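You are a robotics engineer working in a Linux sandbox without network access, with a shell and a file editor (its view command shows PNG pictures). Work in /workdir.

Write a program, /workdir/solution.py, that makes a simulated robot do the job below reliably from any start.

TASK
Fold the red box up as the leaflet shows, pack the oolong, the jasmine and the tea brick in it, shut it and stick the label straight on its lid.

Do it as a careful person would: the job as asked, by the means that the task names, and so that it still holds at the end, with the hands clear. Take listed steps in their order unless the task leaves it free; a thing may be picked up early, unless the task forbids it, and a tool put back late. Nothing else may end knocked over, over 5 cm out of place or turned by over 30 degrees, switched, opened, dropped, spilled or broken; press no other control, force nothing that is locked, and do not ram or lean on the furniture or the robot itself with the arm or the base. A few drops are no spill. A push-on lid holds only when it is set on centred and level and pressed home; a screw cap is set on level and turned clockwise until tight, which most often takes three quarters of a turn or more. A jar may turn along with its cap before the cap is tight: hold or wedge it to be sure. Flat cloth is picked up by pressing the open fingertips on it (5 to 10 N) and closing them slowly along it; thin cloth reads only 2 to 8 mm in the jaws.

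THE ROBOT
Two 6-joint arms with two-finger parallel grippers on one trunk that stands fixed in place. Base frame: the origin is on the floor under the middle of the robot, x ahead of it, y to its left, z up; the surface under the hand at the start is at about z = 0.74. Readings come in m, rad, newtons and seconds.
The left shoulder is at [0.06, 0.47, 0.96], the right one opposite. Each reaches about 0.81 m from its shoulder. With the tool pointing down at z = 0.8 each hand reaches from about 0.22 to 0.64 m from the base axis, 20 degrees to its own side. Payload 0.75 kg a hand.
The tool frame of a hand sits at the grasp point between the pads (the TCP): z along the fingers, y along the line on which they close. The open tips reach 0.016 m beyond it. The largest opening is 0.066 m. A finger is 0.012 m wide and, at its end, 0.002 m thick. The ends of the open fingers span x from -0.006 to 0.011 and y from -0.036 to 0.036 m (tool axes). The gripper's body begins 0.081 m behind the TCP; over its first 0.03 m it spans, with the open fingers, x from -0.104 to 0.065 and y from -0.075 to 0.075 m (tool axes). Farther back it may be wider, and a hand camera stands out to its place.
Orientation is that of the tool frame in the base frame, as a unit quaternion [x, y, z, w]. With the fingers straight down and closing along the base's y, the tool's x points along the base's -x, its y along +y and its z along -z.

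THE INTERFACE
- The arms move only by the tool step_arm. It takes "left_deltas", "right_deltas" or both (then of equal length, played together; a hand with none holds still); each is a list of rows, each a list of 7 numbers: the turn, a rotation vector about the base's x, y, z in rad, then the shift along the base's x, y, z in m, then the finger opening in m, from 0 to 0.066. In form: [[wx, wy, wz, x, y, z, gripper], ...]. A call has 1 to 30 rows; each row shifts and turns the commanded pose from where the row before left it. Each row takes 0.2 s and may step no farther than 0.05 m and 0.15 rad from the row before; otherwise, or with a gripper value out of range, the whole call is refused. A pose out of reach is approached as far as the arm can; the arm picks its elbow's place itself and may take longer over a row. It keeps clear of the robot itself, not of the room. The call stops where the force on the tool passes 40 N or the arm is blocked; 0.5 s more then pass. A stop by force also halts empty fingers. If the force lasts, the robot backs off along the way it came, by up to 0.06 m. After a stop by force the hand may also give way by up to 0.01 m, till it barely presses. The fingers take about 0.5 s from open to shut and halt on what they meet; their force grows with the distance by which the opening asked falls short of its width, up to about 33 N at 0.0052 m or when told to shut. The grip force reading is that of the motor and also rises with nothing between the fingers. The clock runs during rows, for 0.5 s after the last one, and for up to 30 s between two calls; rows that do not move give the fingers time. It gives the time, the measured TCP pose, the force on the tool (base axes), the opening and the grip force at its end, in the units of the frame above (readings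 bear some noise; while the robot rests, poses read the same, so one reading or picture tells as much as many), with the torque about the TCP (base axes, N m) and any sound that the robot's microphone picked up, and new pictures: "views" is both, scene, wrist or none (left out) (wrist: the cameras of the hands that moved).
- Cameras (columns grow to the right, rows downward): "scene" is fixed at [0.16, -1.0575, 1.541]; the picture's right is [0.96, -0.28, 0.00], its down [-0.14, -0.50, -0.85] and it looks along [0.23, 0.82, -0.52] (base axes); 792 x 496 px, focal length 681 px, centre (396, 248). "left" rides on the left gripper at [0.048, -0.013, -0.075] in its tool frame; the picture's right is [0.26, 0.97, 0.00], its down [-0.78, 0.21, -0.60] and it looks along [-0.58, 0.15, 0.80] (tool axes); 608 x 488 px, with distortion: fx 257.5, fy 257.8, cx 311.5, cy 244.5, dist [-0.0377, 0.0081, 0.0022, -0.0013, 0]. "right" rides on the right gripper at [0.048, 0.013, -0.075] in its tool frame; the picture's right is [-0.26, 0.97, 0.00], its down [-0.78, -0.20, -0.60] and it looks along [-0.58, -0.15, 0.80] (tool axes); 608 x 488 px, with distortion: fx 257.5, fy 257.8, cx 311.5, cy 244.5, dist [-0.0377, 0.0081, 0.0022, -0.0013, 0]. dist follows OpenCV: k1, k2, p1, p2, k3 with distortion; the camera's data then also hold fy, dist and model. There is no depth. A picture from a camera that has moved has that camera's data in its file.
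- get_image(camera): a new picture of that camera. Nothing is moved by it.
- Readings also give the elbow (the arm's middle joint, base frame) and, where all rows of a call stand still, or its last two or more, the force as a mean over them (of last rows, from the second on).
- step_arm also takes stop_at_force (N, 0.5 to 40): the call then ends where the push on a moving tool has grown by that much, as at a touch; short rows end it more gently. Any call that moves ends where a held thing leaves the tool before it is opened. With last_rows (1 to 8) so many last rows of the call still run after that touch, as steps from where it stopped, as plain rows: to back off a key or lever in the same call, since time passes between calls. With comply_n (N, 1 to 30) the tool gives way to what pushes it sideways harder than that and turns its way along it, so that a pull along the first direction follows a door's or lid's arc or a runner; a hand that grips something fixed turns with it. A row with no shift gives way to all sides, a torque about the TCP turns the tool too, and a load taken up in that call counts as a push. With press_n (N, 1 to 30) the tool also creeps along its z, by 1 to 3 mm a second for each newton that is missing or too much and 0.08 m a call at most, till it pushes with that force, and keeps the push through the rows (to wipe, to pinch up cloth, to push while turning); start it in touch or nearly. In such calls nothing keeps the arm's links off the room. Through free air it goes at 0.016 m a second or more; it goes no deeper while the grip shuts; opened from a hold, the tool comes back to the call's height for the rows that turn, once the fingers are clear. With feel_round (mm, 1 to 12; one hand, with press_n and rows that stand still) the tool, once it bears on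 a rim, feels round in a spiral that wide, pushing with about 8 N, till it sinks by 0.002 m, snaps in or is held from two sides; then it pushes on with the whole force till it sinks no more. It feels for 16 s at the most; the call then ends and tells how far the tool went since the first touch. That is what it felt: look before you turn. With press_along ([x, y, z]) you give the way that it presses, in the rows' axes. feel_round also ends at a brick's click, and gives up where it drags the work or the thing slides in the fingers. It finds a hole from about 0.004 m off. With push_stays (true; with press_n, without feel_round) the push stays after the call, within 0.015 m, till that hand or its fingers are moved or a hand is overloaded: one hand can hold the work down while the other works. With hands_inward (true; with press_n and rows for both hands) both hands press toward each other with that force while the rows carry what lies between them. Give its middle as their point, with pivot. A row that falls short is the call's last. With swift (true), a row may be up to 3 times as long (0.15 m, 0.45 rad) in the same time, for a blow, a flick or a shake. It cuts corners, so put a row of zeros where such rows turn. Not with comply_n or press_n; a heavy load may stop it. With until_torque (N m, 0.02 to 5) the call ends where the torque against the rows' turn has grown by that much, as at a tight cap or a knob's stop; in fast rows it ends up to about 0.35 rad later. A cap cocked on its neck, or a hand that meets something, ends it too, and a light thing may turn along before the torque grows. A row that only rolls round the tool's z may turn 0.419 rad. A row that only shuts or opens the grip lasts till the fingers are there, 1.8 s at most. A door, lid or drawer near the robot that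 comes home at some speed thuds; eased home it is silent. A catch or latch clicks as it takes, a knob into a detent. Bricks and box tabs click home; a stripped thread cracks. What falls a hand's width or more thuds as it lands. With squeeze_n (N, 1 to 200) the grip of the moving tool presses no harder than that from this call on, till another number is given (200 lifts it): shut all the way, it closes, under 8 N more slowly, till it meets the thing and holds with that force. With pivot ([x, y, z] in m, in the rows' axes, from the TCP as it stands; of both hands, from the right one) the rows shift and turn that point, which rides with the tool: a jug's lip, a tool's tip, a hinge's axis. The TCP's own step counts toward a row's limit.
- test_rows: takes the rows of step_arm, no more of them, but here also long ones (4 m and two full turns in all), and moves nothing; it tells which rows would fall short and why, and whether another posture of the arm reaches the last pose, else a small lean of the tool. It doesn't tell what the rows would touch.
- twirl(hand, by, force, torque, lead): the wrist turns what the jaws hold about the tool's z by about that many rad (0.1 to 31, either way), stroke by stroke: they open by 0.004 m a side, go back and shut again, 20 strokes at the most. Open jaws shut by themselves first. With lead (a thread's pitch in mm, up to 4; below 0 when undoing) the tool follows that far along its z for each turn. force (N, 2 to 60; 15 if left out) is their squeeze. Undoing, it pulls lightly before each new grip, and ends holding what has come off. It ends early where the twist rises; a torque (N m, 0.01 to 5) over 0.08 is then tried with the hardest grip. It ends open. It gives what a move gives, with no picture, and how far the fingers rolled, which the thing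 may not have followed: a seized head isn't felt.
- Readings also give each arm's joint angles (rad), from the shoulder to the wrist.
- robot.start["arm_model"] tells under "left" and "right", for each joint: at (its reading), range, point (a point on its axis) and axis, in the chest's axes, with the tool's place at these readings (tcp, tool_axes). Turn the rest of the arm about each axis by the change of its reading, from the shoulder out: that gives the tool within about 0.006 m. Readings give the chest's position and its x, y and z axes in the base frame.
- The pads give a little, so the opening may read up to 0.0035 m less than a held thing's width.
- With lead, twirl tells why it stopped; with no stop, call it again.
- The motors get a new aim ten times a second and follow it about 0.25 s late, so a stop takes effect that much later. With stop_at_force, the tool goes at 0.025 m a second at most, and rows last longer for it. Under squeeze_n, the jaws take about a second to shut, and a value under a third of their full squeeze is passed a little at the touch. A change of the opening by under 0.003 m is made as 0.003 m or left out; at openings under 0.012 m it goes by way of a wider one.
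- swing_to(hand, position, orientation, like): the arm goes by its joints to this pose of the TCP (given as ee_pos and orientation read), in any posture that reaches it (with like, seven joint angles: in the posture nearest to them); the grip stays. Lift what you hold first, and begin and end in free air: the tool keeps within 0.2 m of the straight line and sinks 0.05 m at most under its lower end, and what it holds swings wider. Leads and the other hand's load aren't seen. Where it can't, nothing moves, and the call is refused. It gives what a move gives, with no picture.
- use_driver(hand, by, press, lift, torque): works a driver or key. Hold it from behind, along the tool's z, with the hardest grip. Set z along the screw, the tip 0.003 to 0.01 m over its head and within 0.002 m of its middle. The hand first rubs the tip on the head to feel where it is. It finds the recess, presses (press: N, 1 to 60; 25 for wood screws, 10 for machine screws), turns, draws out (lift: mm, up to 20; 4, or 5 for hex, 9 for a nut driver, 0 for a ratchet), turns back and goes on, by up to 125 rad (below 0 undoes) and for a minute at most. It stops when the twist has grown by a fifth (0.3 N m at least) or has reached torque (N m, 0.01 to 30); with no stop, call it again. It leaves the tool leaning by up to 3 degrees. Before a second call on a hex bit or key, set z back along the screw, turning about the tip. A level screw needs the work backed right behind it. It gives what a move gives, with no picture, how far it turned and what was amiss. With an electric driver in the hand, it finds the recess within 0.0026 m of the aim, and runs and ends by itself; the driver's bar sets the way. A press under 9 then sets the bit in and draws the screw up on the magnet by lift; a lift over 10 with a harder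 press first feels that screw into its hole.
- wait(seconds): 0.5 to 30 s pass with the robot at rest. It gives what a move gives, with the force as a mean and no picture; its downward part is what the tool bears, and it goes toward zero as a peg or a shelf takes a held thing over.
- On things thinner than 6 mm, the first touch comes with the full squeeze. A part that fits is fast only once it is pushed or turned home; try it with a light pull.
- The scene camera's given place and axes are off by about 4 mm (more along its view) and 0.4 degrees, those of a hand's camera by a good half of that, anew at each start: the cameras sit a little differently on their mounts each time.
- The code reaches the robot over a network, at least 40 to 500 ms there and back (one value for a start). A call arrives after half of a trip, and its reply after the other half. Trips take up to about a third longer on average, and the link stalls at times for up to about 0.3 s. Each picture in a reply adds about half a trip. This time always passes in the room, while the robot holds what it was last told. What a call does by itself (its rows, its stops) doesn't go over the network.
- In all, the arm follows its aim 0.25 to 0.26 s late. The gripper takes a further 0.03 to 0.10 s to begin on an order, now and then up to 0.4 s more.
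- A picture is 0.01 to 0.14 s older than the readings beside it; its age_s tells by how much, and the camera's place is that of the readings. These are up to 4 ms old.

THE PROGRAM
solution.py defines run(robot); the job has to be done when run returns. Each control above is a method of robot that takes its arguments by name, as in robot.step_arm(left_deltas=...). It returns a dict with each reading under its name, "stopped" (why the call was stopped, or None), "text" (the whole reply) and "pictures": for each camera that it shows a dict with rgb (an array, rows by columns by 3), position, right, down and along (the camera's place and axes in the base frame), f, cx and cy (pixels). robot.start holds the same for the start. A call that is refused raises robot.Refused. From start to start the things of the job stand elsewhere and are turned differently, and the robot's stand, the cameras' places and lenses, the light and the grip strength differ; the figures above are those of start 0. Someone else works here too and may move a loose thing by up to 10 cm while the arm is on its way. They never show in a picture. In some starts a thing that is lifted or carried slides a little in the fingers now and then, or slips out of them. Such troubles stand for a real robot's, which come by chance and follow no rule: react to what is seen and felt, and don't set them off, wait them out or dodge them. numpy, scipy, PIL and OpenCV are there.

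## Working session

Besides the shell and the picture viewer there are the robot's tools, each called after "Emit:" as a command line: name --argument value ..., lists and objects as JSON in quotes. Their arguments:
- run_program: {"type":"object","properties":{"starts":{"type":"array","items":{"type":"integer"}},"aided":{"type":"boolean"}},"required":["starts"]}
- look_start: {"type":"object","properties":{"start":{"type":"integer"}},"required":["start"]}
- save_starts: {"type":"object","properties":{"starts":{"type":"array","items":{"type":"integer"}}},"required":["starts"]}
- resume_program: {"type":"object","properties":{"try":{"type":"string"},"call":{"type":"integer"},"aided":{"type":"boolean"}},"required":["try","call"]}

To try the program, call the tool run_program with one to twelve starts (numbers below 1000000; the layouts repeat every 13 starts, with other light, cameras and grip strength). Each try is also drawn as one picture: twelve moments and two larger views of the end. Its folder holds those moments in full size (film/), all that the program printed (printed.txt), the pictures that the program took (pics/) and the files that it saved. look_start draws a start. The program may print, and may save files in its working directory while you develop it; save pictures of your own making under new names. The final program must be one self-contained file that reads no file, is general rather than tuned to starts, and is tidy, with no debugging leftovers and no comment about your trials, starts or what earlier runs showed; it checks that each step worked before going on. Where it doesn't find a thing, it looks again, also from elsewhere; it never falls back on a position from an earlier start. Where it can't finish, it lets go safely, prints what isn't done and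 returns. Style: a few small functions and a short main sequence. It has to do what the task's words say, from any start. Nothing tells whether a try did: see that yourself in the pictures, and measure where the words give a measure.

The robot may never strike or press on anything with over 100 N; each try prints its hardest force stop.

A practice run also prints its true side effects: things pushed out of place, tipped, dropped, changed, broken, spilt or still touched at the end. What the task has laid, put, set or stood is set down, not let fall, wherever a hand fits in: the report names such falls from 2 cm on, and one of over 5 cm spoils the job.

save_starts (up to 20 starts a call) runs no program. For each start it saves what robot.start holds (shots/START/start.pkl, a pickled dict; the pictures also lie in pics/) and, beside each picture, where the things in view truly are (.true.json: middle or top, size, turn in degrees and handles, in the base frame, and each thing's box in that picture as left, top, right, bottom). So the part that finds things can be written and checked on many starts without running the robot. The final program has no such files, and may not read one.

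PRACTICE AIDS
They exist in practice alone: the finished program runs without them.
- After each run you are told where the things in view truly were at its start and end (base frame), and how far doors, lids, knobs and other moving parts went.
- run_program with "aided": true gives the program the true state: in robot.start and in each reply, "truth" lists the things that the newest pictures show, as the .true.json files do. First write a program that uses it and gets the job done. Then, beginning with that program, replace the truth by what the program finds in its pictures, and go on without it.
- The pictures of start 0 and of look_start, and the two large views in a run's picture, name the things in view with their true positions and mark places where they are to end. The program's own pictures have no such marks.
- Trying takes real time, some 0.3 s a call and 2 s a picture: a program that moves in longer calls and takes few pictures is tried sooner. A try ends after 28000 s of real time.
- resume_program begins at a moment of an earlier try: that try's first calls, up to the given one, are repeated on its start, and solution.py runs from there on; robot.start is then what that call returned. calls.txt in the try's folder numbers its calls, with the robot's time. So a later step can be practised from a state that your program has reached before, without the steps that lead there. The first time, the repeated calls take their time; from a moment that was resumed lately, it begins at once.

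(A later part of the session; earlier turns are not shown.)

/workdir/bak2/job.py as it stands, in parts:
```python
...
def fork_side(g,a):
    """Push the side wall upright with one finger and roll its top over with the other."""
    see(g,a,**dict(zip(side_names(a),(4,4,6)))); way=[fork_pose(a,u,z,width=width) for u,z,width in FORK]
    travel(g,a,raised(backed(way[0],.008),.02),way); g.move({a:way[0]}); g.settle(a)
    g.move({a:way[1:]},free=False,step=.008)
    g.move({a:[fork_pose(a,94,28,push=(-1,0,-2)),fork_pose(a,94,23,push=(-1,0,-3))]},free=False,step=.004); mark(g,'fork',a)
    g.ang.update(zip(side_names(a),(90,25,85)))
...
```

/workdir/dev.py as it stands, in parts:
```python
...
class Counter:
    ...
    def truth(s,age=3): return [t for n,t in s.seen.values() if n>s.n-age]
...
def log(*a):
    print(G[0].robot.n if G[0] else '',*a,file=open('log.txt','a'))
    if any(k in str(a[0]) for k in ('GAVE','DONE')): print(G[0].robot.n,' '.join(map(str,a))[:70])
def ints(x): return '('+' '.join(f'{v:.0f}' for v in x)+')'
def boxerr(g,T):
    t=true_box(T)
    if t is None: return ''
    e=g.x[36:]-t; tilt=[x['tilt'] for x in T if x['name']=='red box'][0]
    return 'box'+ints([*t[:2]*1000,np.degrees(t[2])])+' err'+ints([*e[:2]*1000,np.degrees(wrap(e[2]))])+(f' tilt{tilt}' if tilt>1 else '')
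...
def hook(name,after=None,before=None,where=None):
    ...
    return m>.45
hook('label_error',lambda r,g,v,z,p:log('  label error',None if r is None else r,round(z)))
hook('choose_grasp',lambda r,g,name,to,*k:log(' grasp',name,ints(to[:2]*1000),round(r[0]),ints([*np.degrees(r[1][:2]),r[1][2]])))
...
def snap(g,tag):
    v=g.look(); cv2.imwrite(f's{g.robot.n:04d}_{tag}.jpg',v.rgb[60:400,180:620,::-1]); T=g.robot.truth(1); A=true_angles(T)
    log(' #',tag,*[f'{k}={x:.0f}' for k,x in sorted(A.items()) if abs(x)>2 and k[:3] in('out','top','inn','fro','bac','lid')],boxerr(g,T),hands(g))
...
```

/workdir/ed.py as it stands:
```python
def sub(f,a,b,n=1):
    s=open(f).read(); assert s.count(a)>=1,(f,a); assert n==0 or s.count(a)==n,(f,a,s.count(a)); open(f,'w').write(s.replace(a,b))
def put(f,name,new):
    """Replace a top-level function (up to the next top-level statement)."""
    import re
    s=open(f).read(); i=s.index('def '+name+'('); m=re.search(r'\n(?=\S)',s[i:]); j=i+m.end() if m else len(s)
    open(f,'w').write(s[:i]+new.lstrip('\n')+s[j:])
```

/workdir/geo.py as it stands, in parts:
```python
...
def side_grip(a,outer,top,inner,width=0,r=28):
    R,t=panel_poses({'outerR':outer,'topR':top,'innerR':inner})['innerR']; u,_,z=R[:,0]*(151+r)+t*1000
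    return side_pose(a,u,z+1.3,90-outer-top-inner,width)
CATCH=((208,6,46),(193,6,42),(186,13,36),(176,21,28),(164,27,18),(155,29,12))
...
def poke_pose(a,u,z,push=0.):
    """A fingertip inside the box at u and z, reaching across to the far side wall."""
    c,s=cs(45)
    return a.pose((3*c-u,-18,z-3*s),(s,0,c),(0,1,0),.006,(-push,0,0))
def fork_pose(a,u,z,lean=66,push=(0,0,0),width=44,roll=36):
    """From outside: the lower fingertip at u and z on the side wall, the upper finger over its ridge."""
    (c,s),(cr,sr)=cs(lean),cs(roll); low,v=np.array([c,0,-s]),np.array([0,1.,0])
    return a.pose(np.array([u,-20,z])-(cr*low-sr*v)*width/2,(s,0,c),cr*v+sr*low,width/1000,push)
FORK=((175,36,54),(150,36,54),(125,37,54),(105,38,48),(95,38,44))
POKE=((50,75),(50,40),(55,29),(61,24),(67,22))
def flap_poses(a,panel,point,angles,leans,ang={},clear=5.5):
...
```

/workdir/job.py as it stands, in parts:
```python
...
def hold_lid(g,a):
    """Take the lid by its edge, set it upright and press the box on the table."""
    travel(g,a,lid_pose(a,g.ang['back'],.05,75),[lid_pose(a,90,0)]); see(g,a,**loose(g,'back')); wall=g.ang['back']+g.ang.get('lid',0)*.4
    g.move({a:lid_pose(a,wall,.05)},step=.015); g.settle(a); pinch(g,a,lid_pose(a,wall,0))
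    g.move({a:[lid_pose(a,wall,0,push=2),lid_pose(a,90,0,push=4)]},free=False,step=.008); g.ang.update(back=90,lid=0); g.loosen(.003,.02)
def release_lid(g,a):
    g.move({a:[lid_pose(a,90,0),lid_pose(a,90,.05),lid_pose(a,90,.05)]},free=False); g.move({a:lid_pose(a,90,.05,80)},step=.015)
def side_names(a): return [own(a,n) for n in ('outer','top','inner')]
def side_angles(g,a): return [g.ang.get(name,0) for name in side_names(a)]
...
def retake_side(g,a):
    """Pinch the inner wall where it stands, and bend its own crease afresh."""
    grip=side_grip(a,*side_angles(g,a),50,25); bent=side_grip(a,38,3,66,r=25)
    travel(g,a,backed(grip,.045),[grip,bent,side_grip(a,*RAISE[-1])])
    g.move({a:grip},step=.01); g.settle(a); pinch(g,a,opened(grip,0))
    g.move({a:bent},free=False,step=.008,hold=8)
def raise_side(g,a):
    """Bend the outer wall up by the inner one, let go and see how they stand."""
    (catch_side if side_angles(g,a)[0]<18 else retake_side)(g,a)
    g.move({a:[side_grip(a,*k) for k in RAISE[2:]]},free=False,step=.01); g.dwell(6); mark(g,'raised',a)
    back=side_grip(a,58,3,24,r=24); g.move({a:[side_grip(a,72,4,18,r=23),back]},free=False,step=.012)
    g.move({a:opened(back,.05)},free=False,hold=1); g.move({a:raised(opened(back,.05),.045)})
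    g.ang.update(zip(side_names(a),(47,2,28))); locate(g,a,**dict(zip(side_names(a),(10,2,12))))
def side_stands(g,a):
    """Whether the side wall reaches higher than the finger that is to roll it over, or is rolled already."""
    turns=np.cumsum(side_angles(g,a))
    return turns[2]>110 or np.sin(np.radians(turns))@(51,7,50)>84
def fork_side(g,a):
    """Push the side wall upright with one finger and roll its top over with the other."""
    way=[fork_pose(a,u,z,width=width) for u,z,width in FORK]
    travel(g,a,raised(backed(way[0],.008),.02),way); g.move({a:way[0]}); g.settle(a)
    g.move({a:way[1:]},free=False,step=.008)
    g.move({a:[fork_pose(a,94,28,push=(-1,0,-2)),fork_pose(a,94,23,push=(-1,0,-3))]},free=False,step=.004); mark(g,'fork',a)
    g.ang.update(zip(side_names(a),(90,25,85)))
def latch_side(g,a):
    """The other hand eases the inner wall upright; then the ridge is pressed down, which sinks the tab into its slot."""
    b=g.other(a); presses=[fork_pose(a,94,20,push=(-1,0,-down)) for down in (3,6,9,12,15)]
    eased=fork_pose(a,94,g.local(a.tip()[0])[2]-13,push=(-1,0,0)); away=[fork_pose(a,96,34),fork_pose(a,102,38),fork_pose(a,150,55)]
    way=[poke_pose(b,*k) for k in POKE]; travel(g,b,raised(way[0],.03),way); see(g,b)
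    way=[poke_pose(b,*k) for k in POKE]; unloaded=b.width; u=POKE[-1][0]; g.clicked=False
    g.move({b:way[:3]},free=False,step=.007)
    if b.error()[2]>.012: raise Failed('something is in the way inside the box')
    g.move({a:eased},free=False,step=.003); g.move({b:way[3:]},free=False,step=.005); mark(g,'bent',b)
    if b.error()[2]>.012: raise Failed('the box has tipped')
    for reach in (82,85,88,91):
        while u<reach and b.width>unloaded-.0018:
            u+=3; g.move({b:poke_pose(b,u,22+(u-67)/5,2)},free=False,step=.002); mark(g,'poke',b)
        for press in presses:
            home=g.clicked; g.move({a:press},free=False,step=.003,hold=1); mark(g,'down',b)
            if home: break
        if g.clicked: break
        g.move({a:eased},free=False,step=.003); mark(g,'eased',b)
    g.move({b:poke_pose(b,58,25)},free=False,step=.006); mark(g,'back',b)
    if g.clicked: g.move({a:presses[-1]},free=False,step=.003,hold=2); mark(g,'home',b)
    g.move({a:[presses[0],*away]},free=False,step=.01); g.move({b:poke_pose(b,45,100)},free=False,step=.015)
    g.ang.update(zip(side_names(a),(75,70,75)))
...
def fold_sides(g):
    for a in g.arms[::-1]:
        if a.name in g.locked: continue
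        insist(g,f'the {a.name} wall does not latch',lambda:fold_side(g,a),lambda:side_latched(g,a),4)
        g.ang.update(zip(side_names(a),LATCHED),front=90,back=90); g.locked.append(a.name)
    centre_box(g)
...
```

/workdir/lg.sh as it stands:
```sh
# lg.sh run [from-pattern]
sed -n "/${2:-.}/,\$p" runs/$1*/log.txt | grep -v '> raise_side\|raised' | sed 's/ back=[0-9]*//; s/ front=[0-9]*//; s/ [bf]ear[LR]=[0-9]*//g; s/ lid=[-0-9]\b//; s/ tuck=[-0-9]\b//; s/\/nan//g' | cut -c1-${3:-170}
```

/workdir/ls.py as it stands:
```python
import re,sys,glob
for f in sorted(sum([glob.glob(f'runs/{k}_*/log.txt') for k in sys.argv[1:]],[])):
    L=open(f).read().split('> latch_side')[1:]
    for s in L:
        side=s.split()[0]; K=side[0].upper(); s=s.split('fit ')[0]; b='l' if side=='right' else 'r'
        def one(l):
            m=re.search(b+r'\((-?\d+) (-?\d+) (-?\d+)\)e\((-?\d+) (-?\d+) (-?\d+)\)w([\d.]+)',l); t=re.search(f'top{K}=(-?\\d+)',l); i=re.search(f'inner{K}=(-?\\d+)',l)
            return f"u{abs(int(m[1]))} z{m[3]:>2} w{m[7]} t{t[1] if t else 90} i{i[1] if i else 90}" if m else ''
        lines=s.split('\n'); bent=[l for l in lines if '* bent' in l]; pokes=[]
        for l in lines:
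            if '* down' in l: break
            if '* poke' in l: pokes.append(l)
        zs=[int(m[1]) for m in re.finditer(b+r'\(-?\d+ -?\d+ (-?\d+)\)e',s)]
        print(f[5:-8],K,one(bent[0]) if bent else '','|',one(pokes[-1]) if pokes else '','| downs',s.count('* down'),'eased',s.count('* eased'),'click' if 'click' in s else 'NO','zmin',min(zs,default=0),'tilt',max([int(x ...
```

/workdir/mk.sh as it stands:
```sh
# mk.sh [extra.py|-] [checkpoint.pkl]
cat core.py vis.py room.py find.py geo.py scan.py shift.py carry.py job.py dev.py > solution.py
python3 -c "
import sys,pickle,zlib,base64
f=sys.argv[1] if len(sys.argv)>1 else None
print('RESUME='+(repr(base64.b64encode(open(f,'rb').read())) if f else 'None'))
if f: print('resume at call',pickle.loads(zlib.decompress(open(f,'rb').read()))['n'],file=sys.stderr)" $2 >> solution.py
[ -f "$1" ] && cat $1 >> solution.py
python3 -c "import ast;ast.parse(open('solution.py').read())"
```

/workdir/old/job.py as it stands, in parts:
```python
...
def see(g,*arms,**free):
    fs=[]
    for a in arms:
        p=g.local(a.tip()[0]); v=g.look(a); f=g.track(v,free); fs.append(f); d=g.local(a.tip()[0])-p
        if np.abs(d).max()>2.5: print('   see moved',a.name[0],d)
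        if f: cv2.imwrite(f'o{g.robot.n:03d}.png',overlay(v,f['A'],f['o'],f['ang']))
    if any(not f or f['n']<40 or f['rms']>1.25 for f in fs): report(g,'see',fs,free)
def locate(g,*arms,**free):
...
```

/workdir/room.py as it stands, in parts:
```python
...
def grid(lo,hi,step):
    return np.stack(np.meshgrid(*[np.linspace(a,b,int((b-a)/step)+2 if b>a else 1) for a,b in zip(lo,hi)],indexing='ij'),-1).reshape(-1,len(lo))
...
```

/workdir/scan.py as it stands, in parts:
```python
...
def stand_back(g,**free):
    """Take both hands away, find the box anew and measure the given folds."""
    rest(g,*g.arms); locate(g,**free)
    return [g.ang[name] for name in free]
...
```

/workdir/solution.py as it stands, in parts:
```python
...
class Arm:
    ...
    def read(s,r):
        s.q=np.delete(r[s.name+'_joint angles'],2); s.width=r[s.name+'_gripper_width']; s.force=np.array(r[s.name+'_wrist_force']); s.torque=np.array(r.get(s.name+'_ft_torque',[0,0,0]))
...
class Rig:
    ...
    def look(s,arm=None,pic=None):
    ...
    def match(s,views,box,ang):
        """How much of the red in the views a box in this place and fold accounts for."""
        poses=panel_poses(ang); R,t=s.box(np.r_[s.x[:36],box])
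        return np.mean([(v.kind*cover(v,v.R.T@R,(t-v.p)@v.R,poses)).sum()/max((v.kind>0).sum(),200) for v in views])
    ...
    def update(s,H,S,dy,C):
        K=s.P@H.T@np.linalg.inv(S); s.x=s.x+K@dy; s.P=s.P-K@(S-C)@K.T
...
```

```bash
cd /workdir; cat > e1.py <<'E'
exec(open('ed.py').read())
sub('geo.py',"POKE=((50,75),(50,40),(55,29),(61,24),(67,22))","POKE=((50,75),(50,40),(54,27),(60,21.5),(66,19.5))")
sub('job.py',"poke_pose(b,u,22+(u-67)/5,2)","poke_pose(b,u,19.5+(u-66)/5,2)")
sub('job.py',"poke_pose(b,58,25)","poke_pose(b,58,23)")
sub('geo.py',"90-outer-top-inner,width)","min(90-outer-top-inner,12),width)")
sub('job.py',"*side_angles(g,a),50,25)","*side_angles(g,a),56,25)")
sub('job.py',"    g.ang.update(zip(side_names(a),(47,2,28))); locate(g,a,**dict(zip(side_names(a),(10,2,12))))\n",
"""    views=[g.look(a)]; folds=[{**g.ang,**dict(zip(side_names(a),k))} for k in grid((10,1,20),(55,1,40),5.1)]
    g.ang=max(folds,key=lambda ang:g.match(views,g.x[36:],ang)); see(g,a,**dict(zip(side_names(a),(4,2,6))))
""")
sub('job.py',"    way=[fork_pose(a,u,z,width=width)","    see(g,a,**dict(zip(side_names(a),(4,4,6)))); way=[fork_pose(a,u,z,width=width)")
sub('dev.py',"hook('label_error'","hook('side_stands',lambda r,g,a:side_angles(g,a)[0] and log('  stands',r,ints(side_angles(g,a)),round(np.sin(np.radians(np.cumsum(side_angles(g,a))))@(51,7,50)),boxerr(g,g.robot.truth(1))))\nhook('label_error'")
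E
python3 e1.py
cat > x1.py <<'E'
@trial
def run(g,L,R):
    global RAISE
    good=RAISE; hold_lid(g,L)
    RAISE=(*good[:2],(45,4,45,0,27),(56,5,40,0,27)); raise_side(g,R); side_stands(g,R); snap(g,'a')
    RAISE=(*good[:2],(55,4,40,0,25),(70,5,28,0,24)); raise_side(g,R); side_stands(g,R); snap(g,'b')
    RAISE=good; release_lid(g,L); stand_back(g)
    fold_sides(g); log('locked',g.locked)
E
sh mk.sh x1.py runs/104_start82/ck_5.pkl
```

```text
resume at call 366
```

Emit:
resume_program --try "runs/104_start82" --call 366 --aided true

```text
start 82: the program ran to its end; ended at 1027 s after 243 calls; force stops 0; side effects: none; picture: runs/108_start82/film.png
truly, at the start (base frame, m): red box middle [0.365, 0.028, 0.741], turned -94.0 degrees; oolong middle [0.645, 0.185, 0.758], turned -96.0 degrees; red box inside top [0.369, 0.027, 0.743], turned -94.0 degrees; jasmine middle [0.603, 0.337, 0.758], turned -38.0 degrees; tea brick middle [0.442, 0.259, 0.751], turned 72.0 degrees; label middle [0.486, -0.348, 0.815], turned -104.0 degrees; red box left inner wall middle [0.378, 0.203, 0.741], turned to 0.0 degrees (shut 90.0, open 0.0); red box left wall top middle [0.376, 0.175, 0.741], turned to -0.0 degrees (shut 90.0, open 0.0); red box left outer wall middle [0.374, 0.146, 0.741], turned to -0.0 degrees (shut 90.0, open 0.0); red box left front ear middle [0.298, 0.145, 0.741], turned to -0.0 degrees (shut 90.0, open 0.0); red box left back ear middle [0.449, 0.134, 0.741], turned to 0.0 degrees (shut 90.0, open 0.0); red box right wall top middle [0.353, -0.12, 0.741], turned to 0.0 degrees (shut 90.0, open 0.0); red box right outer wall middle [0.355, -0.091, 0.741], turned to -0.0 degrees (shut 90.0, open 0.0); red box right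 inner wall middle [0.351, -0.148, 0.741], turned to 0.0 degrees (shut 90.0, open 0.0); red box right front ear middle [0.28, -0.078, 0.741], turned to -0.0 degrees (shut 90.0, open 0.0); red box right back ear middle [0.431, -0.09, 0.741], turned to 0.0 degrees (shut 90.0, open 0.0)
truly, at the end (base frame, m): red box middle [0.368, 0.032, 0.741], turned -95.0 degrees; oolong middle [0.645, 0.185, 0.758], turned -96.0 degrees; red box inside top [0.372, 0.032, 0.743], turned -95.0 degrees; jasmine middle [0.603, 0.337, 0.758], turned -38.0 degrees; tea brick middle [0.486, 0.446, 0.751], turned 58.0 degrees; label middle [0.486, -0.348, 0.815], turned -104.0 degrees; red box right lid wing middle [0.412, -0.072, 0.843], turned to 0.0 degrees (shut 90.0, open 0.0); red box left lid wing middle [0.428, 0.128, 0.843], turned to 0.1 degrees (shut 90.0, open 0.0); red box right wall top middle [0.361, -0.058, 0.792], turned to 93.0 degrees (shut 90.0, open 0.0); red box left wall top middle [0.375, 0.122, 0.792], turned to 94.4 degrees (shut 90.0, open 0.0); red box right outer wall middle [0.361, -0.061, 0.767], turned to 89.5 degrees (shut 90.0, open 0.0); red box left front ear middle [0.346, 0.124, 0.766], turned to 89.4 degrees (shut 90.0, open 0.0); red box right inner wall middle [0.361, -0.054, 0.767], turned to 86.2 degrees (shut 90.0, open 0.0); red box left outer wall middle [0.376, 0.126, 0.767], turned to 89.5 degrees (shut 90.0, open 0.0); red box left inner wall middle [0.375, 0.118, 0.767], turned to 84.8 degrees (shut 90.0, open 0.0); red box tuck flap middle [0.42, 0.028, 0.914], turned to -0.0 degrees (shut 90.0, open 0.0)
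truly, parts that move: red box left inner wall turns from 90 (shut) to 0 (open) degrees: 0 at the start, 0 to 138.7 on the way, 84.8 at the end; red box left wall top turns from 90 (shut) to 0 (open) degrees: -0 at the start, -0.4 to 95.4 on the way, 94.4 at the end; red box left outer wall turns from 90 (shut) to 0 (open) degrees: -0 at the start, -0 to 90.6 on the way, 89.5 at the end; red box left front ear turns from 90 (shut) to 0 (open) degrees: -0 at the start, -0 to 93 on the way, 89.4 at the end; red box left back ear turns from 90 (shut) to 0 (open) degrees: 0 at the start, 0 to 92.4 on the way, 89.4 at the end; red box right wall top turns from 90 (shut) to 0 (open) degrees: 0 at the start, -0.1 to 95.5 on the way, 93 at the end; red box right outer wall turns from 90 (shut) to 0 (open) degrees: -0 at the start, -0 to 90.5 on the way, 89.5 at the end; red box right inner wall turns from 90 (shut) to 0 (open) degrees: 0 at the start, 0 to 139.8 on the way, 86.2 at the end
606 DONE
```

```bash
cd /workdir; cat runs/108_start82/log.txt | sed 's/ back=[0-9]*//; s/ front=[0-9]*//; s/ [bf]ear[LR]=[0-9]*//g' | grep -v 'poke\|down' | cut -c1-170 | head -70; python3 ls.py 108
```

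```text
368   see 0.85 l/76 box(368 33 -95) err(1 -1 1)
372  > catch_side right
374   see 0.95 r innerR=19/20 box(365 35 -95) err(-1 1 0)
384  * raised innerR=42 outerR=53 topR=6 box(362 36 -96) err(2 0 1) l(-67 51 89)e(-2 -4 1)w1.9 r(123 -20 76)e(3 2 -0)w1.9
389   see 0.96 r outerR=30/nan topR=1/1 innerR=34/32 box(361 38 -96) err(-0 -0 -0)
389   stands False (30 1 34) 74 box(361 38 -96) err(-0 -0 -0)
390  # a innerR=32 box(361 38 -96) err(-0 -0 -0) l(-68 53 89)e(-3 -4 1)w1.9 r(126 -19 119)e(-1 -2 -0)w49.7
390  > retake_side right
397  * raised innerR=35 outerR=66 box(362 38 -96) err(-1 -0 -0) l(-69 53 88)e(-5 -4 0)w1.9 r(111 -21 78)e(4 1 -1)w1.9
402   see 0.96 r outerR=35/nan topR=1/1 innerR=34/31 box(362 38 -96) err(-0 -0 0)
402   stands False (35 1 34) 80 box(362 38 -96) err(-0 -0 0)
403  # b innerR=31 box(362 38 -96) err(-0 -0 0) l(-69 53 88)e(-5 -4 0)w1.9 r(126 -25 117)e(0 -2 -2)w50.0
409   fit 0.89 box(358 38 -96) err(3 2 0) !fearL=82/93
409  > centre_box
417   stands False (35 1 34) 80 
417  > retake_side right
425  * raised innerR=22 outerR=85 box(358 41 -96) err(2 -0 0) l(-70 50 87)e(-2 -2 -1)w1.9 r(91 -21 83)e(2 1 3)w1.9
430   stands True (46 1 34) 91 box(357 41 -96) err(-0 1 -0)
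430  > fork_side right
438  * fork innerR=99 topR=13 box(356 43 -97) err(1 -1 1) l(-71 51 86)e(-3 -3 -2)w1.9 r(86 -5 44)e(-1 2 5)w44.3
440  > latch_side right
444   see 0.98 l box(357 45 -98) err(-3 0 1)
448  * bent innerR=140 topR=12 box(357 43 -98) err(-3 2 1) l(63 -14 19)e(-1 4 2)w5.9 r(89 -5 49)e(-1 -3 2)w43.2
465 SOUND heard: click
470  * back innerR=84 topR=96 box(355 40 -99) err(-1 5 2) l(58 -19 22)e(2 -1 1)w6.2 r(91 -4 35)e(1 -2 -1)w47.5
472  * home innerR=84 topR=96 box(355 39 -99) err(-1 6 2) tilt3 l(56 -18 22)e(0 0 2)w6.2 r(92 -6 33)e(1 -3 -3)w48.1
480   fit 0.89 outerR=84/89 topR=69/94 innerR=75/85/nan/nan box(357 43 -100) err(2 1 0) !fearL=82/93
484   fit 0.89 outerR=87/89 topR=93/94 innerR=86/85 box(357 43 -100) err(3 1 0)
484  > centre_box
491  * rim  l(-55 -51 37)e(-0 1 -1)w2.4
497   fit 0.89 box(369 32 -94) err(2 1 0) !fearL=82/93
504  > catch_side left
515  * raised innerL=18 innerR=86 topR=94 box(367 32 -94) err(2 2 -0) tilt2 l(-94 -22 79)e(-5 -0 -1)w1.9 r(68 52 87)e(2 -1 -1)w1.9
520   see 0.97 l outerL=44/nan topL=1/0 innerL=35/25 box(367 32 -94) err(2 0 0)
520   stands True (44 1 35) 89 box(367 32 -94) err(2 0 0)
520  > fork_side left
521   see 0.97 l outerL=44/nan topL=1/0 innerL=35/25 box(367 32 -94) err(2 -0 0)
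529  * fork innerL=98 topL=16 topR=93 box(366 29 -94) err(3 3 0) l(-90 -2 42)e(-3 5 3)w45.6 r(68 51 87)e(3 -1 -1)w1.9
531  > latch_side left
539  * bent innerL=139 innerR=86 topL=13 box(368 24 -92) err(-1 4 -1) l(-90 -4 46)e(1 0 1)w44.0 r(-62 -15 16)e(2 3 -1)w5.1
563  * eased innerL=112 innerR=86 topL=68 box(368 29 -90) err(-1 -1 -3) l(-94 -2 43)e(-3 3 -3)w44.8 r(-84 -18 20)e(-2 0 -1)w4.9
570 SOUND heard: click
575  * back innerL=84 innerR=86 topL=95 box(363 28 -92) err(4 -0 -1) l(-92 -5 35)e(-1 -0 -1)w47.0 r(-55 -18 16)e(0 -0 -5)w5.4
577  * home innerL=84 innerR=86 topL=95 box(363 28 -92) err(4 -0 -1) l(-93 -6 33)e(-2 -1 -3)w47.8 r(-56 -18 17)e(0 -0 -4)w5.4
585   fit 0.87 outerL=89/90 topL=70/95 innerL=75/nan box(365 24 -90) err(1 2 0)
589   fit 0.87 outerL=89/90 topL=93/95 innerL=86/84 box(365 24 -90) err(1 2 0)
589  > centre_box
591   see 0.93 l box(365 24 -90) err(7 3 0)
600  * rim  l(-56 -51 38)e(-1 0 0)w2.4
606   fit 0.87 box(368 32 -95) err(1 3 1)
606 locked ['right', 'left']
606 DONE
609 END innerL=85 innerR=86 outerL=90 outerR=90 topL=94 topR=93 tuck=-0 wingL=0 wingR=0 box(368 32 -95) err(1 3 1)
609 END oolon(-177 263 18 -1 0) jasmi(-324 208 18 57 0) tea b(-423 81 11 153 0) label(368 151 75 -9 0)
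108_start82 R u63 z19 w5.9 t12 i140 | u78 z17 w4.9 t43 i127 | downs 4 eased 0 click zmin 17 tilt 3
108_start82 L u62 z16 w5.1 t13 i139 | u79 z19 w4.3 t40 i129 | downs 9 eased 1 click zmin 16 tilt 0
```

```bash
cd /workdir; sh mk.sh
```

```text
(no output)
```

Emit:
run_program --starts '[88,89,90,91,92,93,94,95,96,97,98,99]' --aided true

```text
start 88: the program ran to its end; ended at 1122 s after 635 calls; force stops 0; side effects: gift box flap is still touched; gift box left inner is still touched; picture: runs/109_start88/film.png
truly, at the start (base frame, m): red box middle [0.317, 0.039, 0.741], turned -82.0 degrees; oolong middle [0.376, 0.299, 0.758], turned -39.0 degrees; red box inside top [0.321, 0.039, 0.743], turned -82.0 degrees; jasmine middle [0.383, 0.223, 0.758], turned -168.0 degrees; tea brick middle [0.476, 0.272, 0.751], turned -153.0 degrees; label middle [0.469, -0.386, 0.815], turned -66.0 degrees; red box right front ear middle [0.258, -0.083, 0.741], turned to -0.0 degrees (shut 90.0, open 0.0); red box right outer wall middle [0.334, -0.079, 0.741], turned to -0.0 degrees (shut 90.0, open 0.0); red box left back ear middle [0.377, 0.16, 0.741], turned to 0.0 degrees (shut 90.0, open 0.0); red box left inner wall middle [0.293, 0.213, 0.741], turned to 0.0 degrees (shut 90.0, open 0.0); red box left wall top middle [0.297, 0.185, 0.741], turned to -0.0 degrees (shut 90.0, open 0.0); red box right wall top middle [0.338, -0.108, 0.741], turned to -0.0 degrees (shut 90.0, open 0.0); red box left outer wall middle [0.301, 0.156, 0.741], turned to -0.0 degrees (shut 90.0, open 0.0); red box front wall middle [0.241, 0.028, 0.741], turned to 0.0 degrees (shut 90.0, open 0.0); red box right inner wall middle [0.341, -0.136, 0.741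], turned to 0.0 degrees (shut 90.0, open 0.0); red box left lid wing middle [0.455, 0.159, 0.741], turned to 0.0 degrees (shut 90.0, open 0.0)
truly, at the end (base frame, m): red box middle [0.379, -0.188, 0.845], turned 144.0 degrees; oolong middle [0.427, 0.446, 0.758], turned -32.0 degrees; jasmine middle [0.546, 0.386, 0.758], turned -168.0 degrees; tea brick middle [0.528, 0.496, 0.751], turned -151.0 degrees; label middle [0.469, -0.386, 0.815], turned -66.0 degrees; red box left inner wall middle [0.333, -0.178, 0.926], turned to 43.3 degrees (shut 90.0, open 0.0); red box left wall top middle [0.346, -0.184, 0.95], turned to 39.6 degrees (shut 90.0, open 0.0); red box left lid wing middle [0.286, -0.214, 0.96], turned to -0.4 degrees (shut 90.0, open 0.0); red box left front ear middle [0.381, -0.164, 0.939], turned to 89.4 degrees (shut 90.0, open 0.0); red box left outer wall middle [0.372, -0.192, 0.944], turned to 84.0 degrees (shut 90.0, open 0.0); red box lid middle [0.27, -0.202, 0.862], turned to 2.6 degrees (shut 90.0, open 0.0); red box front wall middle [0.373, -0.132, 0.853], turned to 89.5 degrees (shut 90.0, open 0.0); red box tuck flap middle [0.205, -0.175, 0.877], turned to 0.1 degrees (shut 90.0, open 0.0); red box back wall middle [0.338, -0.228, 0.847], turned to 91.0 degrees (shut 90.0, open 0.0); red box right wall top middle [0.316, -0.161, 0.767], turned to 92.2 degrees (shut 90.0, open 0.0); red box right inner wall middle [0.34, -0.169, 0.765], turned to 87.0 degrees (shut 90.0, open 0.0)
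truly, parts that move: red box right front ear turns from 90 (shut) to 0 (open) degrees: -0 at the start, -21.4 to 161.5 on the way, 89.4 at the end; red box right outer wall turns from 90 (shut) to 0 (open) degrees: -0 at the start, -0.3 to 90.5 on the way, 89.4 at the end; red box left back ear turns from 90 (shut) to 0 (open) degrees: 0 at the start, -25.2 to 152.5 on the way, 89.4 at the end; red box left inner wall turns from 90 (shut) to 0 (open) degrees: 0 at the start, 0 to 138.3 on the way, 43.3 at the end; red box left wall top turns from 90 (shut) to 0 (open) degrees: -0 at the start, -0 to 95.8 on the way, 39.6 at the end; red box right wall top turns from 90 (shut) to 0 (open) degrees: -0 at the start, -0.1 to 95.6 on the way, 92.2 at the end; red box left outer wall turns from 90 (shut) to 0 (open) degrees: -0 at the start, -0.3 to 90.7 on the way, 84 at the end; red box front wall turns from 90 (shut) to 0 (open) degrees: 0 at the start, 0 to 144 on the way, 89.5 at the end
632 GAVE UP Failed('the left hand cannot make the move from [363. -91. 870

start 89: the program ran to its end; ended at 1538 s after 850 calls; force stops 0; side effects: none; picture: runs/109_start89/film.png
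truly, at the start (base frame, m): red box middle [0.38, -0.067, 0.741], turned 26.0 degrees; oolong middle [0.306, 0.324, 0.758], turned 20.0 degrees; red box inside top [0.379, -0.064, 0.743], turned 26.0 degrees; jasmine middle [0.475, 0.331, 0.758], turned 146.0 degrees; tea brick middle [0.558, 0.226, 0.751], turned -18.0 degrees; label middle [0.585, -0.353, 0.815], turned -51.0 degrees; red box left outer wall middle [0.274, -0.12, 0.741], turned to -0.0 degrees (shut 90.0, open 0.0); red box left front ear middle [0.314, -0.185, 0.741], turned to -0.0 degrees (shut 90.0, open 0.0); red box left wall top middle [0.248, -0.133, 0.741], turned to -0.0 degrees (shut 90.0, open 0.0); red box front wall middle [0.415, -0.136, 0.741], turned to 0.0 degrees (shut 90.0, open 0.0); red box left inner wall middle [0.223, -0.146, 0.741], turned to -0.0 degrees (shut 90.0, open 0.0); red box left back ear middle [0.246, -0.05, 0.741], turned to 0.0 degrees (shut 90.0, open 0.0); red box back wall middle [0.346, 0.002, 0.741], turned to -0.0 degrees (shut 90.0, open 0.0); red box left lid wing middle [0.222, 0.025, 0.741], turned to 0.0 degrees (shut 90.0, open 0.0); red box right front ear middle [0.515, -0.085, 0.741], turned to -0.0 degrees (shut 90.0, open 0.0); red box right outer wall middle [0.487, -0.014, 0.741], turned to -0.0 degrees (shut 90.0, open 0.0)
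truly, at the end (base frame, m): label middle [0.366, -0.007, 0.792], turned -89.0 degrees; red box right wall top middle [0.369, -0.077, 0.792], turned to 92.0 degrees (shut 90.0, open 0.0); red box left wall top middle [0.365, 0.103, 0.792], turned to 92.5 degrees (shut 90.0, open 0.0); red box right outer wall middle [0.369, -0.081, 0.767], turned to 89.4 degrees (shut 90.0, open 0.0); red box right lid wing middle [0.369, -0.066, 0.772], turned to 98.2 degrees (shut 90.0, open 0.0); red box right inner wall middle [0.369, -0.073, 0.768], turned to 87.2 degrees (shut 90.0, open 0.0); red box left outer wall middle [0.365, 0.106, 0.767], turned to 89.5 degrees (shut 90.0, open 0.0); red box left inner wall middle [0.365, 0.099, 0.768], turned to 86.7 degrees (shut 90.0, open 0.0); red box left lid wing middle [0.366, 0.092, 0.772], turned to 98.3 degrees (shut 90.0, open 0.0); red box lid middle [0.368, 0.013, 0.79], turned to 91.5 degrees (shut 90.0, open 0.0); red box front wall middle [0.315, 0.012, 0.767], turned to 89.3 degrees (shut 90.0, open 0.0); red box tuck flap middle [0.318, 0.012, 0.766], turned to 88.0 degrees (shut 90.0, open 0.0); red box back wall middle [0.418, 0.014, 0.767], turned to 91.2 degrees (shut 90.0, open 0.0); label feeder middle [0.632, -0.315, 0.777], turned -51.0 degrees
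truly, parts that move: red box left outer wall turns from 90 (shut) to 0 (open) degrees: -0 at the start, -0.3 to 90.8 on the way, 89.5 at the end; red box left front ear turns from 90 (shut) to 0 (open) degrees: -0 at the start, -22.3 to 164.2 on the way, 89.4 at the end; red box left wall top turns from 90 (shut) to 0 (open) degrees: -0 at the start, -0.8 to 95.4 on the way, 92.5 at the end; red box front wall turns from 90 (shut) to 0 (open) degrees: 0 at the start, 0 to 144 on the way, 89.3 at the end; red box left inner wall turns from 90 (shut) to 0 (open) degrees: -0 at the start, -0 to 137.5 on the way, 86.7 at the end; red box left back ear turns from 90 (shut) to 0 (open) degrees: 0 at the start, -24 to 149.4 on the way, 89.4 at the end; red box back wall turns from 90 (shut) to 0 (open) degrees: -0 at the start, -0.1 to 142.7 on the way, 91.2 at the end; red box left lid wing turns from 90 (shut) to 0 (open) degrees: 0 at the start, 0 to 165.4 on the way, 98.3 at the end
847 DONE

start 90: the program ran to its end; ended at 1757 s after 905 calls; force stops 1, the hardest at 42 N; side effects: none; picture: runs/109_start90/film.png
truly, at the start (base frame, m): red box middle [0.42, -0.083, 0.741], turned -19.0 degrees; oolong middle [0.26, 0.246, 0.758], turned -57.0 degrees; red box inside top [0.421, -0.079, 0.743], turned -19.0 degrees; jasmine middle [0.515, 0.357, 0.758], turned -169.0 degrees; tea brick middle [0.478, 0.233, 0.751], turned 32.0 degrees; label middle [0.432, -0.377, 0.815], turned -62.0 degrees; red box left front ear middle [0.289, -0.117, 0.741], turned to -0.0 degrees (shut 90.0, open 0.0); red box front wall middle [0.395, -0.155, 0.741], turned to 0.0 degrees (shut 90.0, open 0.0); red box left outer wall middle [0.308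, -0.044, 0.741], turned to -0.0 degrees (shut 90.0, open 0.0); red box left lid wing middle [0.376, 0.095, 0.741], turned to 0.0 degrees (shut 90.0, open 0.0); red box left wall top middle [0.28, -0.034, 0.741], turned to -0.0 degrees (shut 90.0, open 0.0); red box left inner wall middle [0.254, -0.025, 0.741], turned to 0.0 degrees (shut 90.0, open 0.0); red box tuck flap middle [0.494, 0.129, 0.741], turned to -0.0 degrees (shut 90.0, open 0.0); red box lid middle [0.47, 0.062, 0.741], turned to -0.0 degrees (shut 90.0, open 0.0); red box left back ear middle [0.339, 0.026, 0.741], turned to 0.0 degrees (shut 90.0, open 0.0); red box back wall middle [0.445, -0.01, 0.741], turned to -0.0 degrees (shut 90.0, open 0.0)
truly, at the end (base frame, m): label middle [0.354, 0.008, 0.792], turned -97.0 degrees; red box left wall top middle [0.367, 0.118, 0.793], turned to 90.2 degrees (shut 90.0, open 0.0); red box right wall top middle [0.35, -0.062, 0.793], turned to 90.0 degrees (shut 90.0, open 0.0); red box left outer wall middle [0.368, 0.121, 0.767], turned to 89.4 degrees (shut 90.0, open 0.0); red box right outer wall middle [0.35, -0.065, 0.767], turned to 89.4 degrees (shut 90.0, open 0.0); red box left inner wall middle [0.367, 0.114, 0.768], turned to 89.0 degrees (shut 90.0, open 0.0); red box left lid wing middle [0.367, 0.107, 0.772], turned to 98.3 degrees (shut 90.0, open 0.0); red box right lid wing middle [0.351, -0.052, 0.772], turned to 94.0 degrees (shut 90.0, open 0.0); red box right inner wall middle [0.35, -0.058, 0.768], turned to 89.2 degrees (shut 90.0, open 0.0); red box lid middle [0.359, 0.028, 0.79], turned to 91.5 degrees (shut 90.0, open 0.0); red box front wall middle [0.307, 0.033, 0.767], turned to 89.3 degrees (shut 90.0, open 0.0);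 red box tuck flap middle [0.31, 0.032, 0.766], turned to 88.0 degrees (shut 90.0, open 0.0); red box back wall middle [0.409, 0.023, 0.767], turned to 91.2 degrees (shut 90.0, open 0.0); label feeder middle [0.485, -0.349, 0.777], turned -62.0 degrees
truly, parts that move: red box left front ear turns from 90 (shut) to 0 (open) degrees: -0 at the start, -18.8 to 159 on the way, 89.4 at the end; red box front wall turns from 90 (shut) to 0 (open) degrees: 0 at the start, 0 to 141.2 on the way, 89.3 at the end; red box left outer wall turns from 90 (shut) to 0 (open) degrees: -0 at the start, -0.3 to 90.6 on the way, 89.4 at the end; red box left lid wing turns from 90 (shut) to 0 (open) degrees: 0 at the start, 0 to 165.5 on the way, 98.3 at the end; red box left wall top turns from 90 (shut) to 0 (open) degrees: -0 at the start, -0 to 95.4 on the way, 90.2 at the end; red box left inner wall turns from 90 (shut) to 0 (open) degrees: 0 at the start, 0 to 137.8 on the way, 89 at the end; red box tuck flap turns from 90 (shut) to 0 (open) degrees: -0 at the start, -0 to 122.4 on the way, 88 at the end; red box lid turns from 90 (shut) to 0 (open) degrees: -0 at the start, -0.4 to 91.5 on the way, 91.5 at the end
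902 DONE

start 91: the program ran to its end; ended at 1570 s after 847 calls; force stops 0; side effects: none; picture: runs/109_start91/film.png
truly, at the start (base frame, m): red box middle [0.391, -0.052, 0.741], turned -78.0 degrees; oolong middle [0.426, 0.23, 0.758], turned -20.0 degrees; red box inside top [0.395, -0.051, 0.743], turned -78.0 degrees; jasmine middle [0.458, 0.33, 0.758], turned -70.0 degrees; tea brick middle [0.56, 0.278, 0.751], turned -103.0 degrees; label middle [0.614, -0.353, 0.815], turned -59.0 degrees; red box front wall middle [0.316, -0.068, 0.741], turned to 0.0 degrees (shut 90.0, open 0.0); red box left inner wall middle [0.353, 0.12, 0.741], turned to 0.0 degrees (shut 90.0, open 0.0); red box left wall top middle [0.359, 0.093, 0.741], turned to -0.0 degrees (shut 90.0, open 0.0); red box right front ear middle [0.341, -0.178, 0.741], turned to -0.0 degrees (shut 90.0, open 0.0); red box left front ear middle [0.293, 0.041, 0.741], turned to -0.0 degrees (shut 90.0, open 0.0); red box left back ear middle [0.441, 0.074, 0.741], turned to 0.0 degrees (shut 90.0, open 0.0); red box left lid wing middle [0.519, 0.079, 0.741], turned to 0.0 degrees (shut 90.0, open 0.0); red box left outer wall middle [0.365, 0.064, 0.741], turned to -0.0 degrees (shut 90.0, open 0.0); red box right outer wall middle [0.417, -0.168, 0.741], turned to -0.0 degrees (shut 90.0, open 0.0); red box right wall top middle [0.423, -0.196, 0.741], turned to -0.0 degrees (shut 90.0, open 0.0)
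truly, at the end (base frame, m): label middle [0.365, 0.01, 0.792], turned -96.0 degrees; red box left wall top middle [0.378, 0.118, 0.792], turned to 92.0 degrees (shut 90.0, open 0.0); red box right wall top middle [0.358, -0.061, 0.792], turned to 91.5 degrees (shut 90.0, open 0.0); red box left outer wall middle [0.379, 0.122, 0.767], turned to 89.5 degrees (shut 90.0, open 0.0); red box right outer wall middle [0.357, -0.064, 0.767], turned to 89.4 degrees (shut 90.0, open 0.0); red box left lid wing middle [0.378, 0.107, 0.772], turned to 99.3 degrees (shut 90.0, open 0.0); red box left inner wall middle [0.378, 0.115, 0.768], turned to 87.2 degrees (shut 90.0, open 0.0); red box right lid wing middle [0.359, -0.05, 0.772], turned to 97.7 degrees (shut 90.0, open 0.0); red box right inner wall middle [0.358, -0.057, 0.768], turned to 87.7 degrees (shut 90.0, open 0.0); red box lid middle [0.369, 0.029, 0.79], turned to 91.5 degrees (shut 90.0, open 0.0); red box front wall middle [0.317, 0.035, 0.767], turned to 89.3 degrees (shut 90.0, open 0.0); red box tuck flap middle [0.32, 0.034, 0.766], turned to 88.0 degrees (shut 90.0, open 0.0); red box back wall middle [0.419, 0.023, 0.767], turned to 91.2 degrees (shut 90.0, open 0.0); leaflet middle [0.728, 0.103, 0.873], turned -84.0 degrees; label feeder middle [0.665, -0.322, 0.777], turned -59.0 degrees
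truly, parts that move: red box front wall turns from 90 (shut) to 0 (open) degrees: 0 at the start, 0 to 143.4 on the way, 89.3 at the end; red box left inner wall turns from 90 (shut) to 0 (open) degrees: 0 at the start, 0 to 139.5 on the way, 87.2 at the end; red box left wall top turns from 90 (shut) to 0 (open) degrees: -0 at the start, -0 to 95.2 on the way, 92 at the end; red box right front ear turns from 90 (shut) to 0 (open) degrees: -0 at the start, -19.9 to 160.4 on the way, 89.5 at the end; red box left front ear turns from 90 (shut) to 0 (open) degrees: -0 at the start, -21.8 to 160.7 on the way, 89.5 at the end; red box left back ear turns from 90 (shut) to 0 (open) degrees: 0 at the start, -25.1 to 153.9 on the way, 89.4 at the end; red box left lid wing turns from 90 (shut) to 0 (open) degrees: 0 at the start, 0 to 168.1 on the way, 99.3 at the end; red box left outer wall turns from 90 (shut) to 0 (open) degrees: -0 at the start, -0.3 to 90.6 on the way, 89.5 at the end
844 DONE

start 92: the program ran to its end; ended at 1313 s after 836 calls; force stops 0; side effects: none; picture: runs/109_start92/film.png
truly, at the start (base frame, m): red box middle [0.383, 0.007, 0.741], turned -121.0 degrees; oolong middle [0.57, 0.262, 0.758], turned 23.0 degrees; red box inside top [0.386, 0.005, 0.743], turned -121.0 degrees; jasmine middle [0.295, 0.227, 0.758], turned -103.0 degrees; tea brick middle [0.479, 0.314, 0.751], turned -87.0 degrees; label middle [0.41, -0.326, 0.815], turned -105.0 degrees; red box right outer wall middle [0.321, -0.095, 0.741], turned to -0.0 degrees (shut 90.0, open 0.0); red box right wall top middle [0.306, -0.12, 0.741], turned to -0.0 degrees (shut 90.0, open 0.0); red box right back ear middle [0.389, -0.128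, 0.741], turned to 0.0 degrees (shut 90.0, open 0.0); red box right front ear middle [0.26, -0.05, 0.741], turned to -0.0 degrees (shut 90.0, open 0.0); red box right inner wall middle [0.291, -0.144, 0.741], turned to 0.0 degrees (shut 90.0, open 0.0); red box back wall middle [0.449, -0.033, 0.741], turned to -0.0 degrees (shut 90.0, open 0.0); red box front wall middle [0.317, 0.047, 0.741], turned to 0.0 degrees (shut 90.0, open 0.0); red box left inner wall middle [0.474, 0.157, 0.741], turned to 0.0 degrees (shut 90.0, open 0.0); red box left wall top middle [0.459, 0.133, 0.741], turned to -0.0 degrees (shut 90.0, open 0.0); red box left front ear middle [0.376, 0.142, 0.741], turned to -0.0 degrees (shut 90.0, open 0.0)
truly, at the end (base frame, m): label middle [0.359, 0.035, 0.792], turned -95.0 degrees; red box left wall top middle [0.37, 0.145, 0.792], turned to 92.4 degrees (shut 90.0, open 0.0); red box right wall top middle [0.355, -0.034, 0.792], turned to 91.2 degrees (shut 90.0, open 0.0); red box left outer wall middle [0.37, 0.149, 0.767], turned to 89.5 degrees (shut 90.0, open 0.0); red box right outer wall middle [0.354, -0.038, 0.767], turned to 89.4 degrees (shut 90.0, open 0.0); red box left lid wing middle [0.369, 0.135, 0.772], turned to 97.5 degrees (shut 90.0, open 0.0); red box left inner wall middle [0.369, 0.142, 0.768], turned to 86.8 degrees (shut 90.0, open 0.0); red box right lid wing middle [0.356, -0.024, 0.772], turned to 97.3 degrees (shut 90.0, open 0.0); red box right inner wall middle [0.355, -0.031, 0.768], turned to 88.0 degrees (shut 90.0, open 0.0); red box lid middle [0.363, 0.055, 0.79], turned to 91.5 degrees (shut 90.0, open 0.0); red box front wall middle [0.31, 0.06, 0.767], turned to 89.3 degrees (shut 90.0, open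 0.0); red box tuck flap middle [0.313, 0.059, 0.766], turned to 88.0 degrees (shut 90.0, open 0.0); red box back wall middle [0.413, 0.051, 0.767], turned to 91.2 degrees (shut 90.0, open 0.0); label feeder middle [0.468, -0.341, 0.777], turned -105.0 degrees
truly, parts that move: red box right outer wall turns from 90 (shut) to 0 (open) degrees: -0 at the start, -0.3 to 90.5 on the way, 89.4 at the end; red box right wall top turns from 90 (shut) to 0 (open) degrees: -0 at the start, -0 to 95.8 on the way, 91.2 at the end; red box right back ear turns from 90 (shut) to 0 (open) degrees: 0 at the start, -1.2 to 152.9 on the way, 89.4 at the end; red box right front ear turns from 90 (shut) to 0 (open) degrees: -0 at the start, -9.6 to 148.3 on the way, 89.4 at the end; red box right inner wall turns from 90 (shut) to 0 (open) degrees: 0 at the start, 0 to 137.6 on the way, 88 at the end; red box back wall turns from 90 (shut) to 0 (open) degrees: -0 at the start, -0 to 142.6 on the way, 91.2 at the end; red box front wall turns from 90 (shut) to 0 (open) degrees: 0 at the start, 0 to 144.2 on the way, 89.3 at the end; red box left inner wall turns from 90 (shut) to 0 (open) degrees: 0 at the start, 0 to 139.3 on the way, 86.8 at the end
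833 DONE

start 93: the program ran to its end; ended at 1616 s after 824 calls; force stops 0; side effects: none; picture: runs/109_start93/film.png
truly, at the start (base frame, m): red box middle [0.394, 0.049, 0.741], turned -100.0 degrees; oolong middle [0.266, 0.235, 0.758], turned 122.0 degrees; red box inside top [0.398, 0.048, 0.743], turned -100.0 degrees; jasmine middle [0.618, 0.382, 0.758], turned 112.0 degrees; tea brick middle [0.508, 0.286, 0.751], turned 75.0 degrees; label middle [0.549, -0.314, 0.815], turned -105.0 degrees; red box left inner wall middle [0.424, 0.222, 0.741], turned to 0.0 degrees (shut 90.0, open 0.0); red box left wall top middle [0.419, 0.194, 0.741], turned to -0.0 degrees (shut 90.0, open 0.0); red box left front ear middle [0.338, 0.172, 0.741], turned to -0.0 degrees (shut 90.0, open 0.0); red box left outer wall middle [0.414, 0.166, 0.741], turned to -0.0 degrees (shut 90.0, open 0.0); red box left back ear middle [0.487, 0.146, 0.741], turned to 0.0 degrees (shut 90.0, open 0.0); red box right front ear middle [0.3, -0.049, 0.741], turned to -0.0 degrees (shut 90.0, open 0.0); red box right outer wall middle [0.374, -0.069, 0.741], turned to -0.0 degrees (shut 90.0, open 0.0); red box right wall top middle [0.369, -0.097, 0.741], turned to -0.0 degrees (shut 90.0, open 0.0); red box front wall middle [0.318, 0.062, 0.741], turned to 0.0 degrees (shut 90.0, open 0.0); red box right inner wall middle [0.364, -0.125, 0.741], turned to 0.0 degrees (shut 90.0, open 0.0)
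truly, at the end (base frame, m): label middle [0.354, 0.009, 0.792], turned -95.0 degrees; red box right wall top middle [0.349, -0.06, 0.792], turned to 90.7 degrees (shut 90.0, open 0.0); red box left wall top middle [0.365, 0.12, 0.792], turned to 92.0 degrees (shut 90.0, open 0.0); red box left outer wall middle [0.365, 0.123, 0.767], turned to 89.4 degrees (shut 90.0, open 0.0); red box right outer wall middle [0.349, -0.063, 0.767], turned to 89.4 degrees (shut 90.0, open 0.0); red box left lid wing middle [0.365, 0.11, 0.772], turned to 93.7 degrees (shut 90.0, open 0.0); red box right lid wing middle [0.351, -0.049, 0.772], turned to 98.6 degrees (shut 90.0, open 0.0); red box right inner wall middle [0.35, -0.056, 0.768], turned to 88.5 degrees (shut 90.0, open 0.0); red box left inner wall middle [0.365, 0.116, 0.768], turned to 87.2 degrees (shut 90.0, open 0.0); red box lid middle [0.358, 0.03, 0.79], turned to 91.5 degrees (shut 90.0, open 0.0); red box front wall middle [0.306, 0.034, 0.767], turned to 89.3 degrees (shut 90.0, open 0.0); red box tuck flap middle [0.309, 0.034, 0.766], turned to 88.0 degrees (shut 90.0, open 0.0); red box back wall middle [0.408, 0.025, 0.767], turned to 91.2 degrees (shut 90.0, open 0.0); label feeder middle [0.607, -0.33, 0.777], turned -105.0 degrees
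truly, parts that move: red box left inner wall turns from 90 (shut) to 0 (open) degrees: 0 at the start, 0 to 137.4 on the way, 87.2 at the end; red box left wall top turns from 90 (shut) to 0 (open) degrees: -0 at the start, -0.8 to 95.6 on the way, 92 at the end; red box left front ear turns from 90 (shut) to 0 (open) degrees: -0 at the start, -22.2 to 160.3 on the way, 89.4 at the end; red box left outer wall turns from 90 (shut) to 0 (open) degrees: -0 at the start, -0.3 to 90.7 on the way, 89.4 at the end; red box left back ear turns from 90 (shut) to 0 (open) degrees: 0 at the start, -24.8 to 157 on the way, 89.4 at the end; red box right front ear turns from 90 (shut) to 0 (open) degrees: -0 at the start, -19.9 to 135.8 on the way, 89.4 at the end; red box right outer wall turns from 90 (shut) to 0 (open) degrees: -0 at the start, -0.3 to 90.5 on the way, 89.4 at the end; red box right wall top turns from 90 (shut) to 0 (open) degrees: -0 at the start, -0.5 to 92.7 on the way, 90.7 at the end
821 DONE

start 94: the program ran to its end; ended at 891 s after 540 calls; force stops 0; side effects: none; picture: runs/109_start94/film.png
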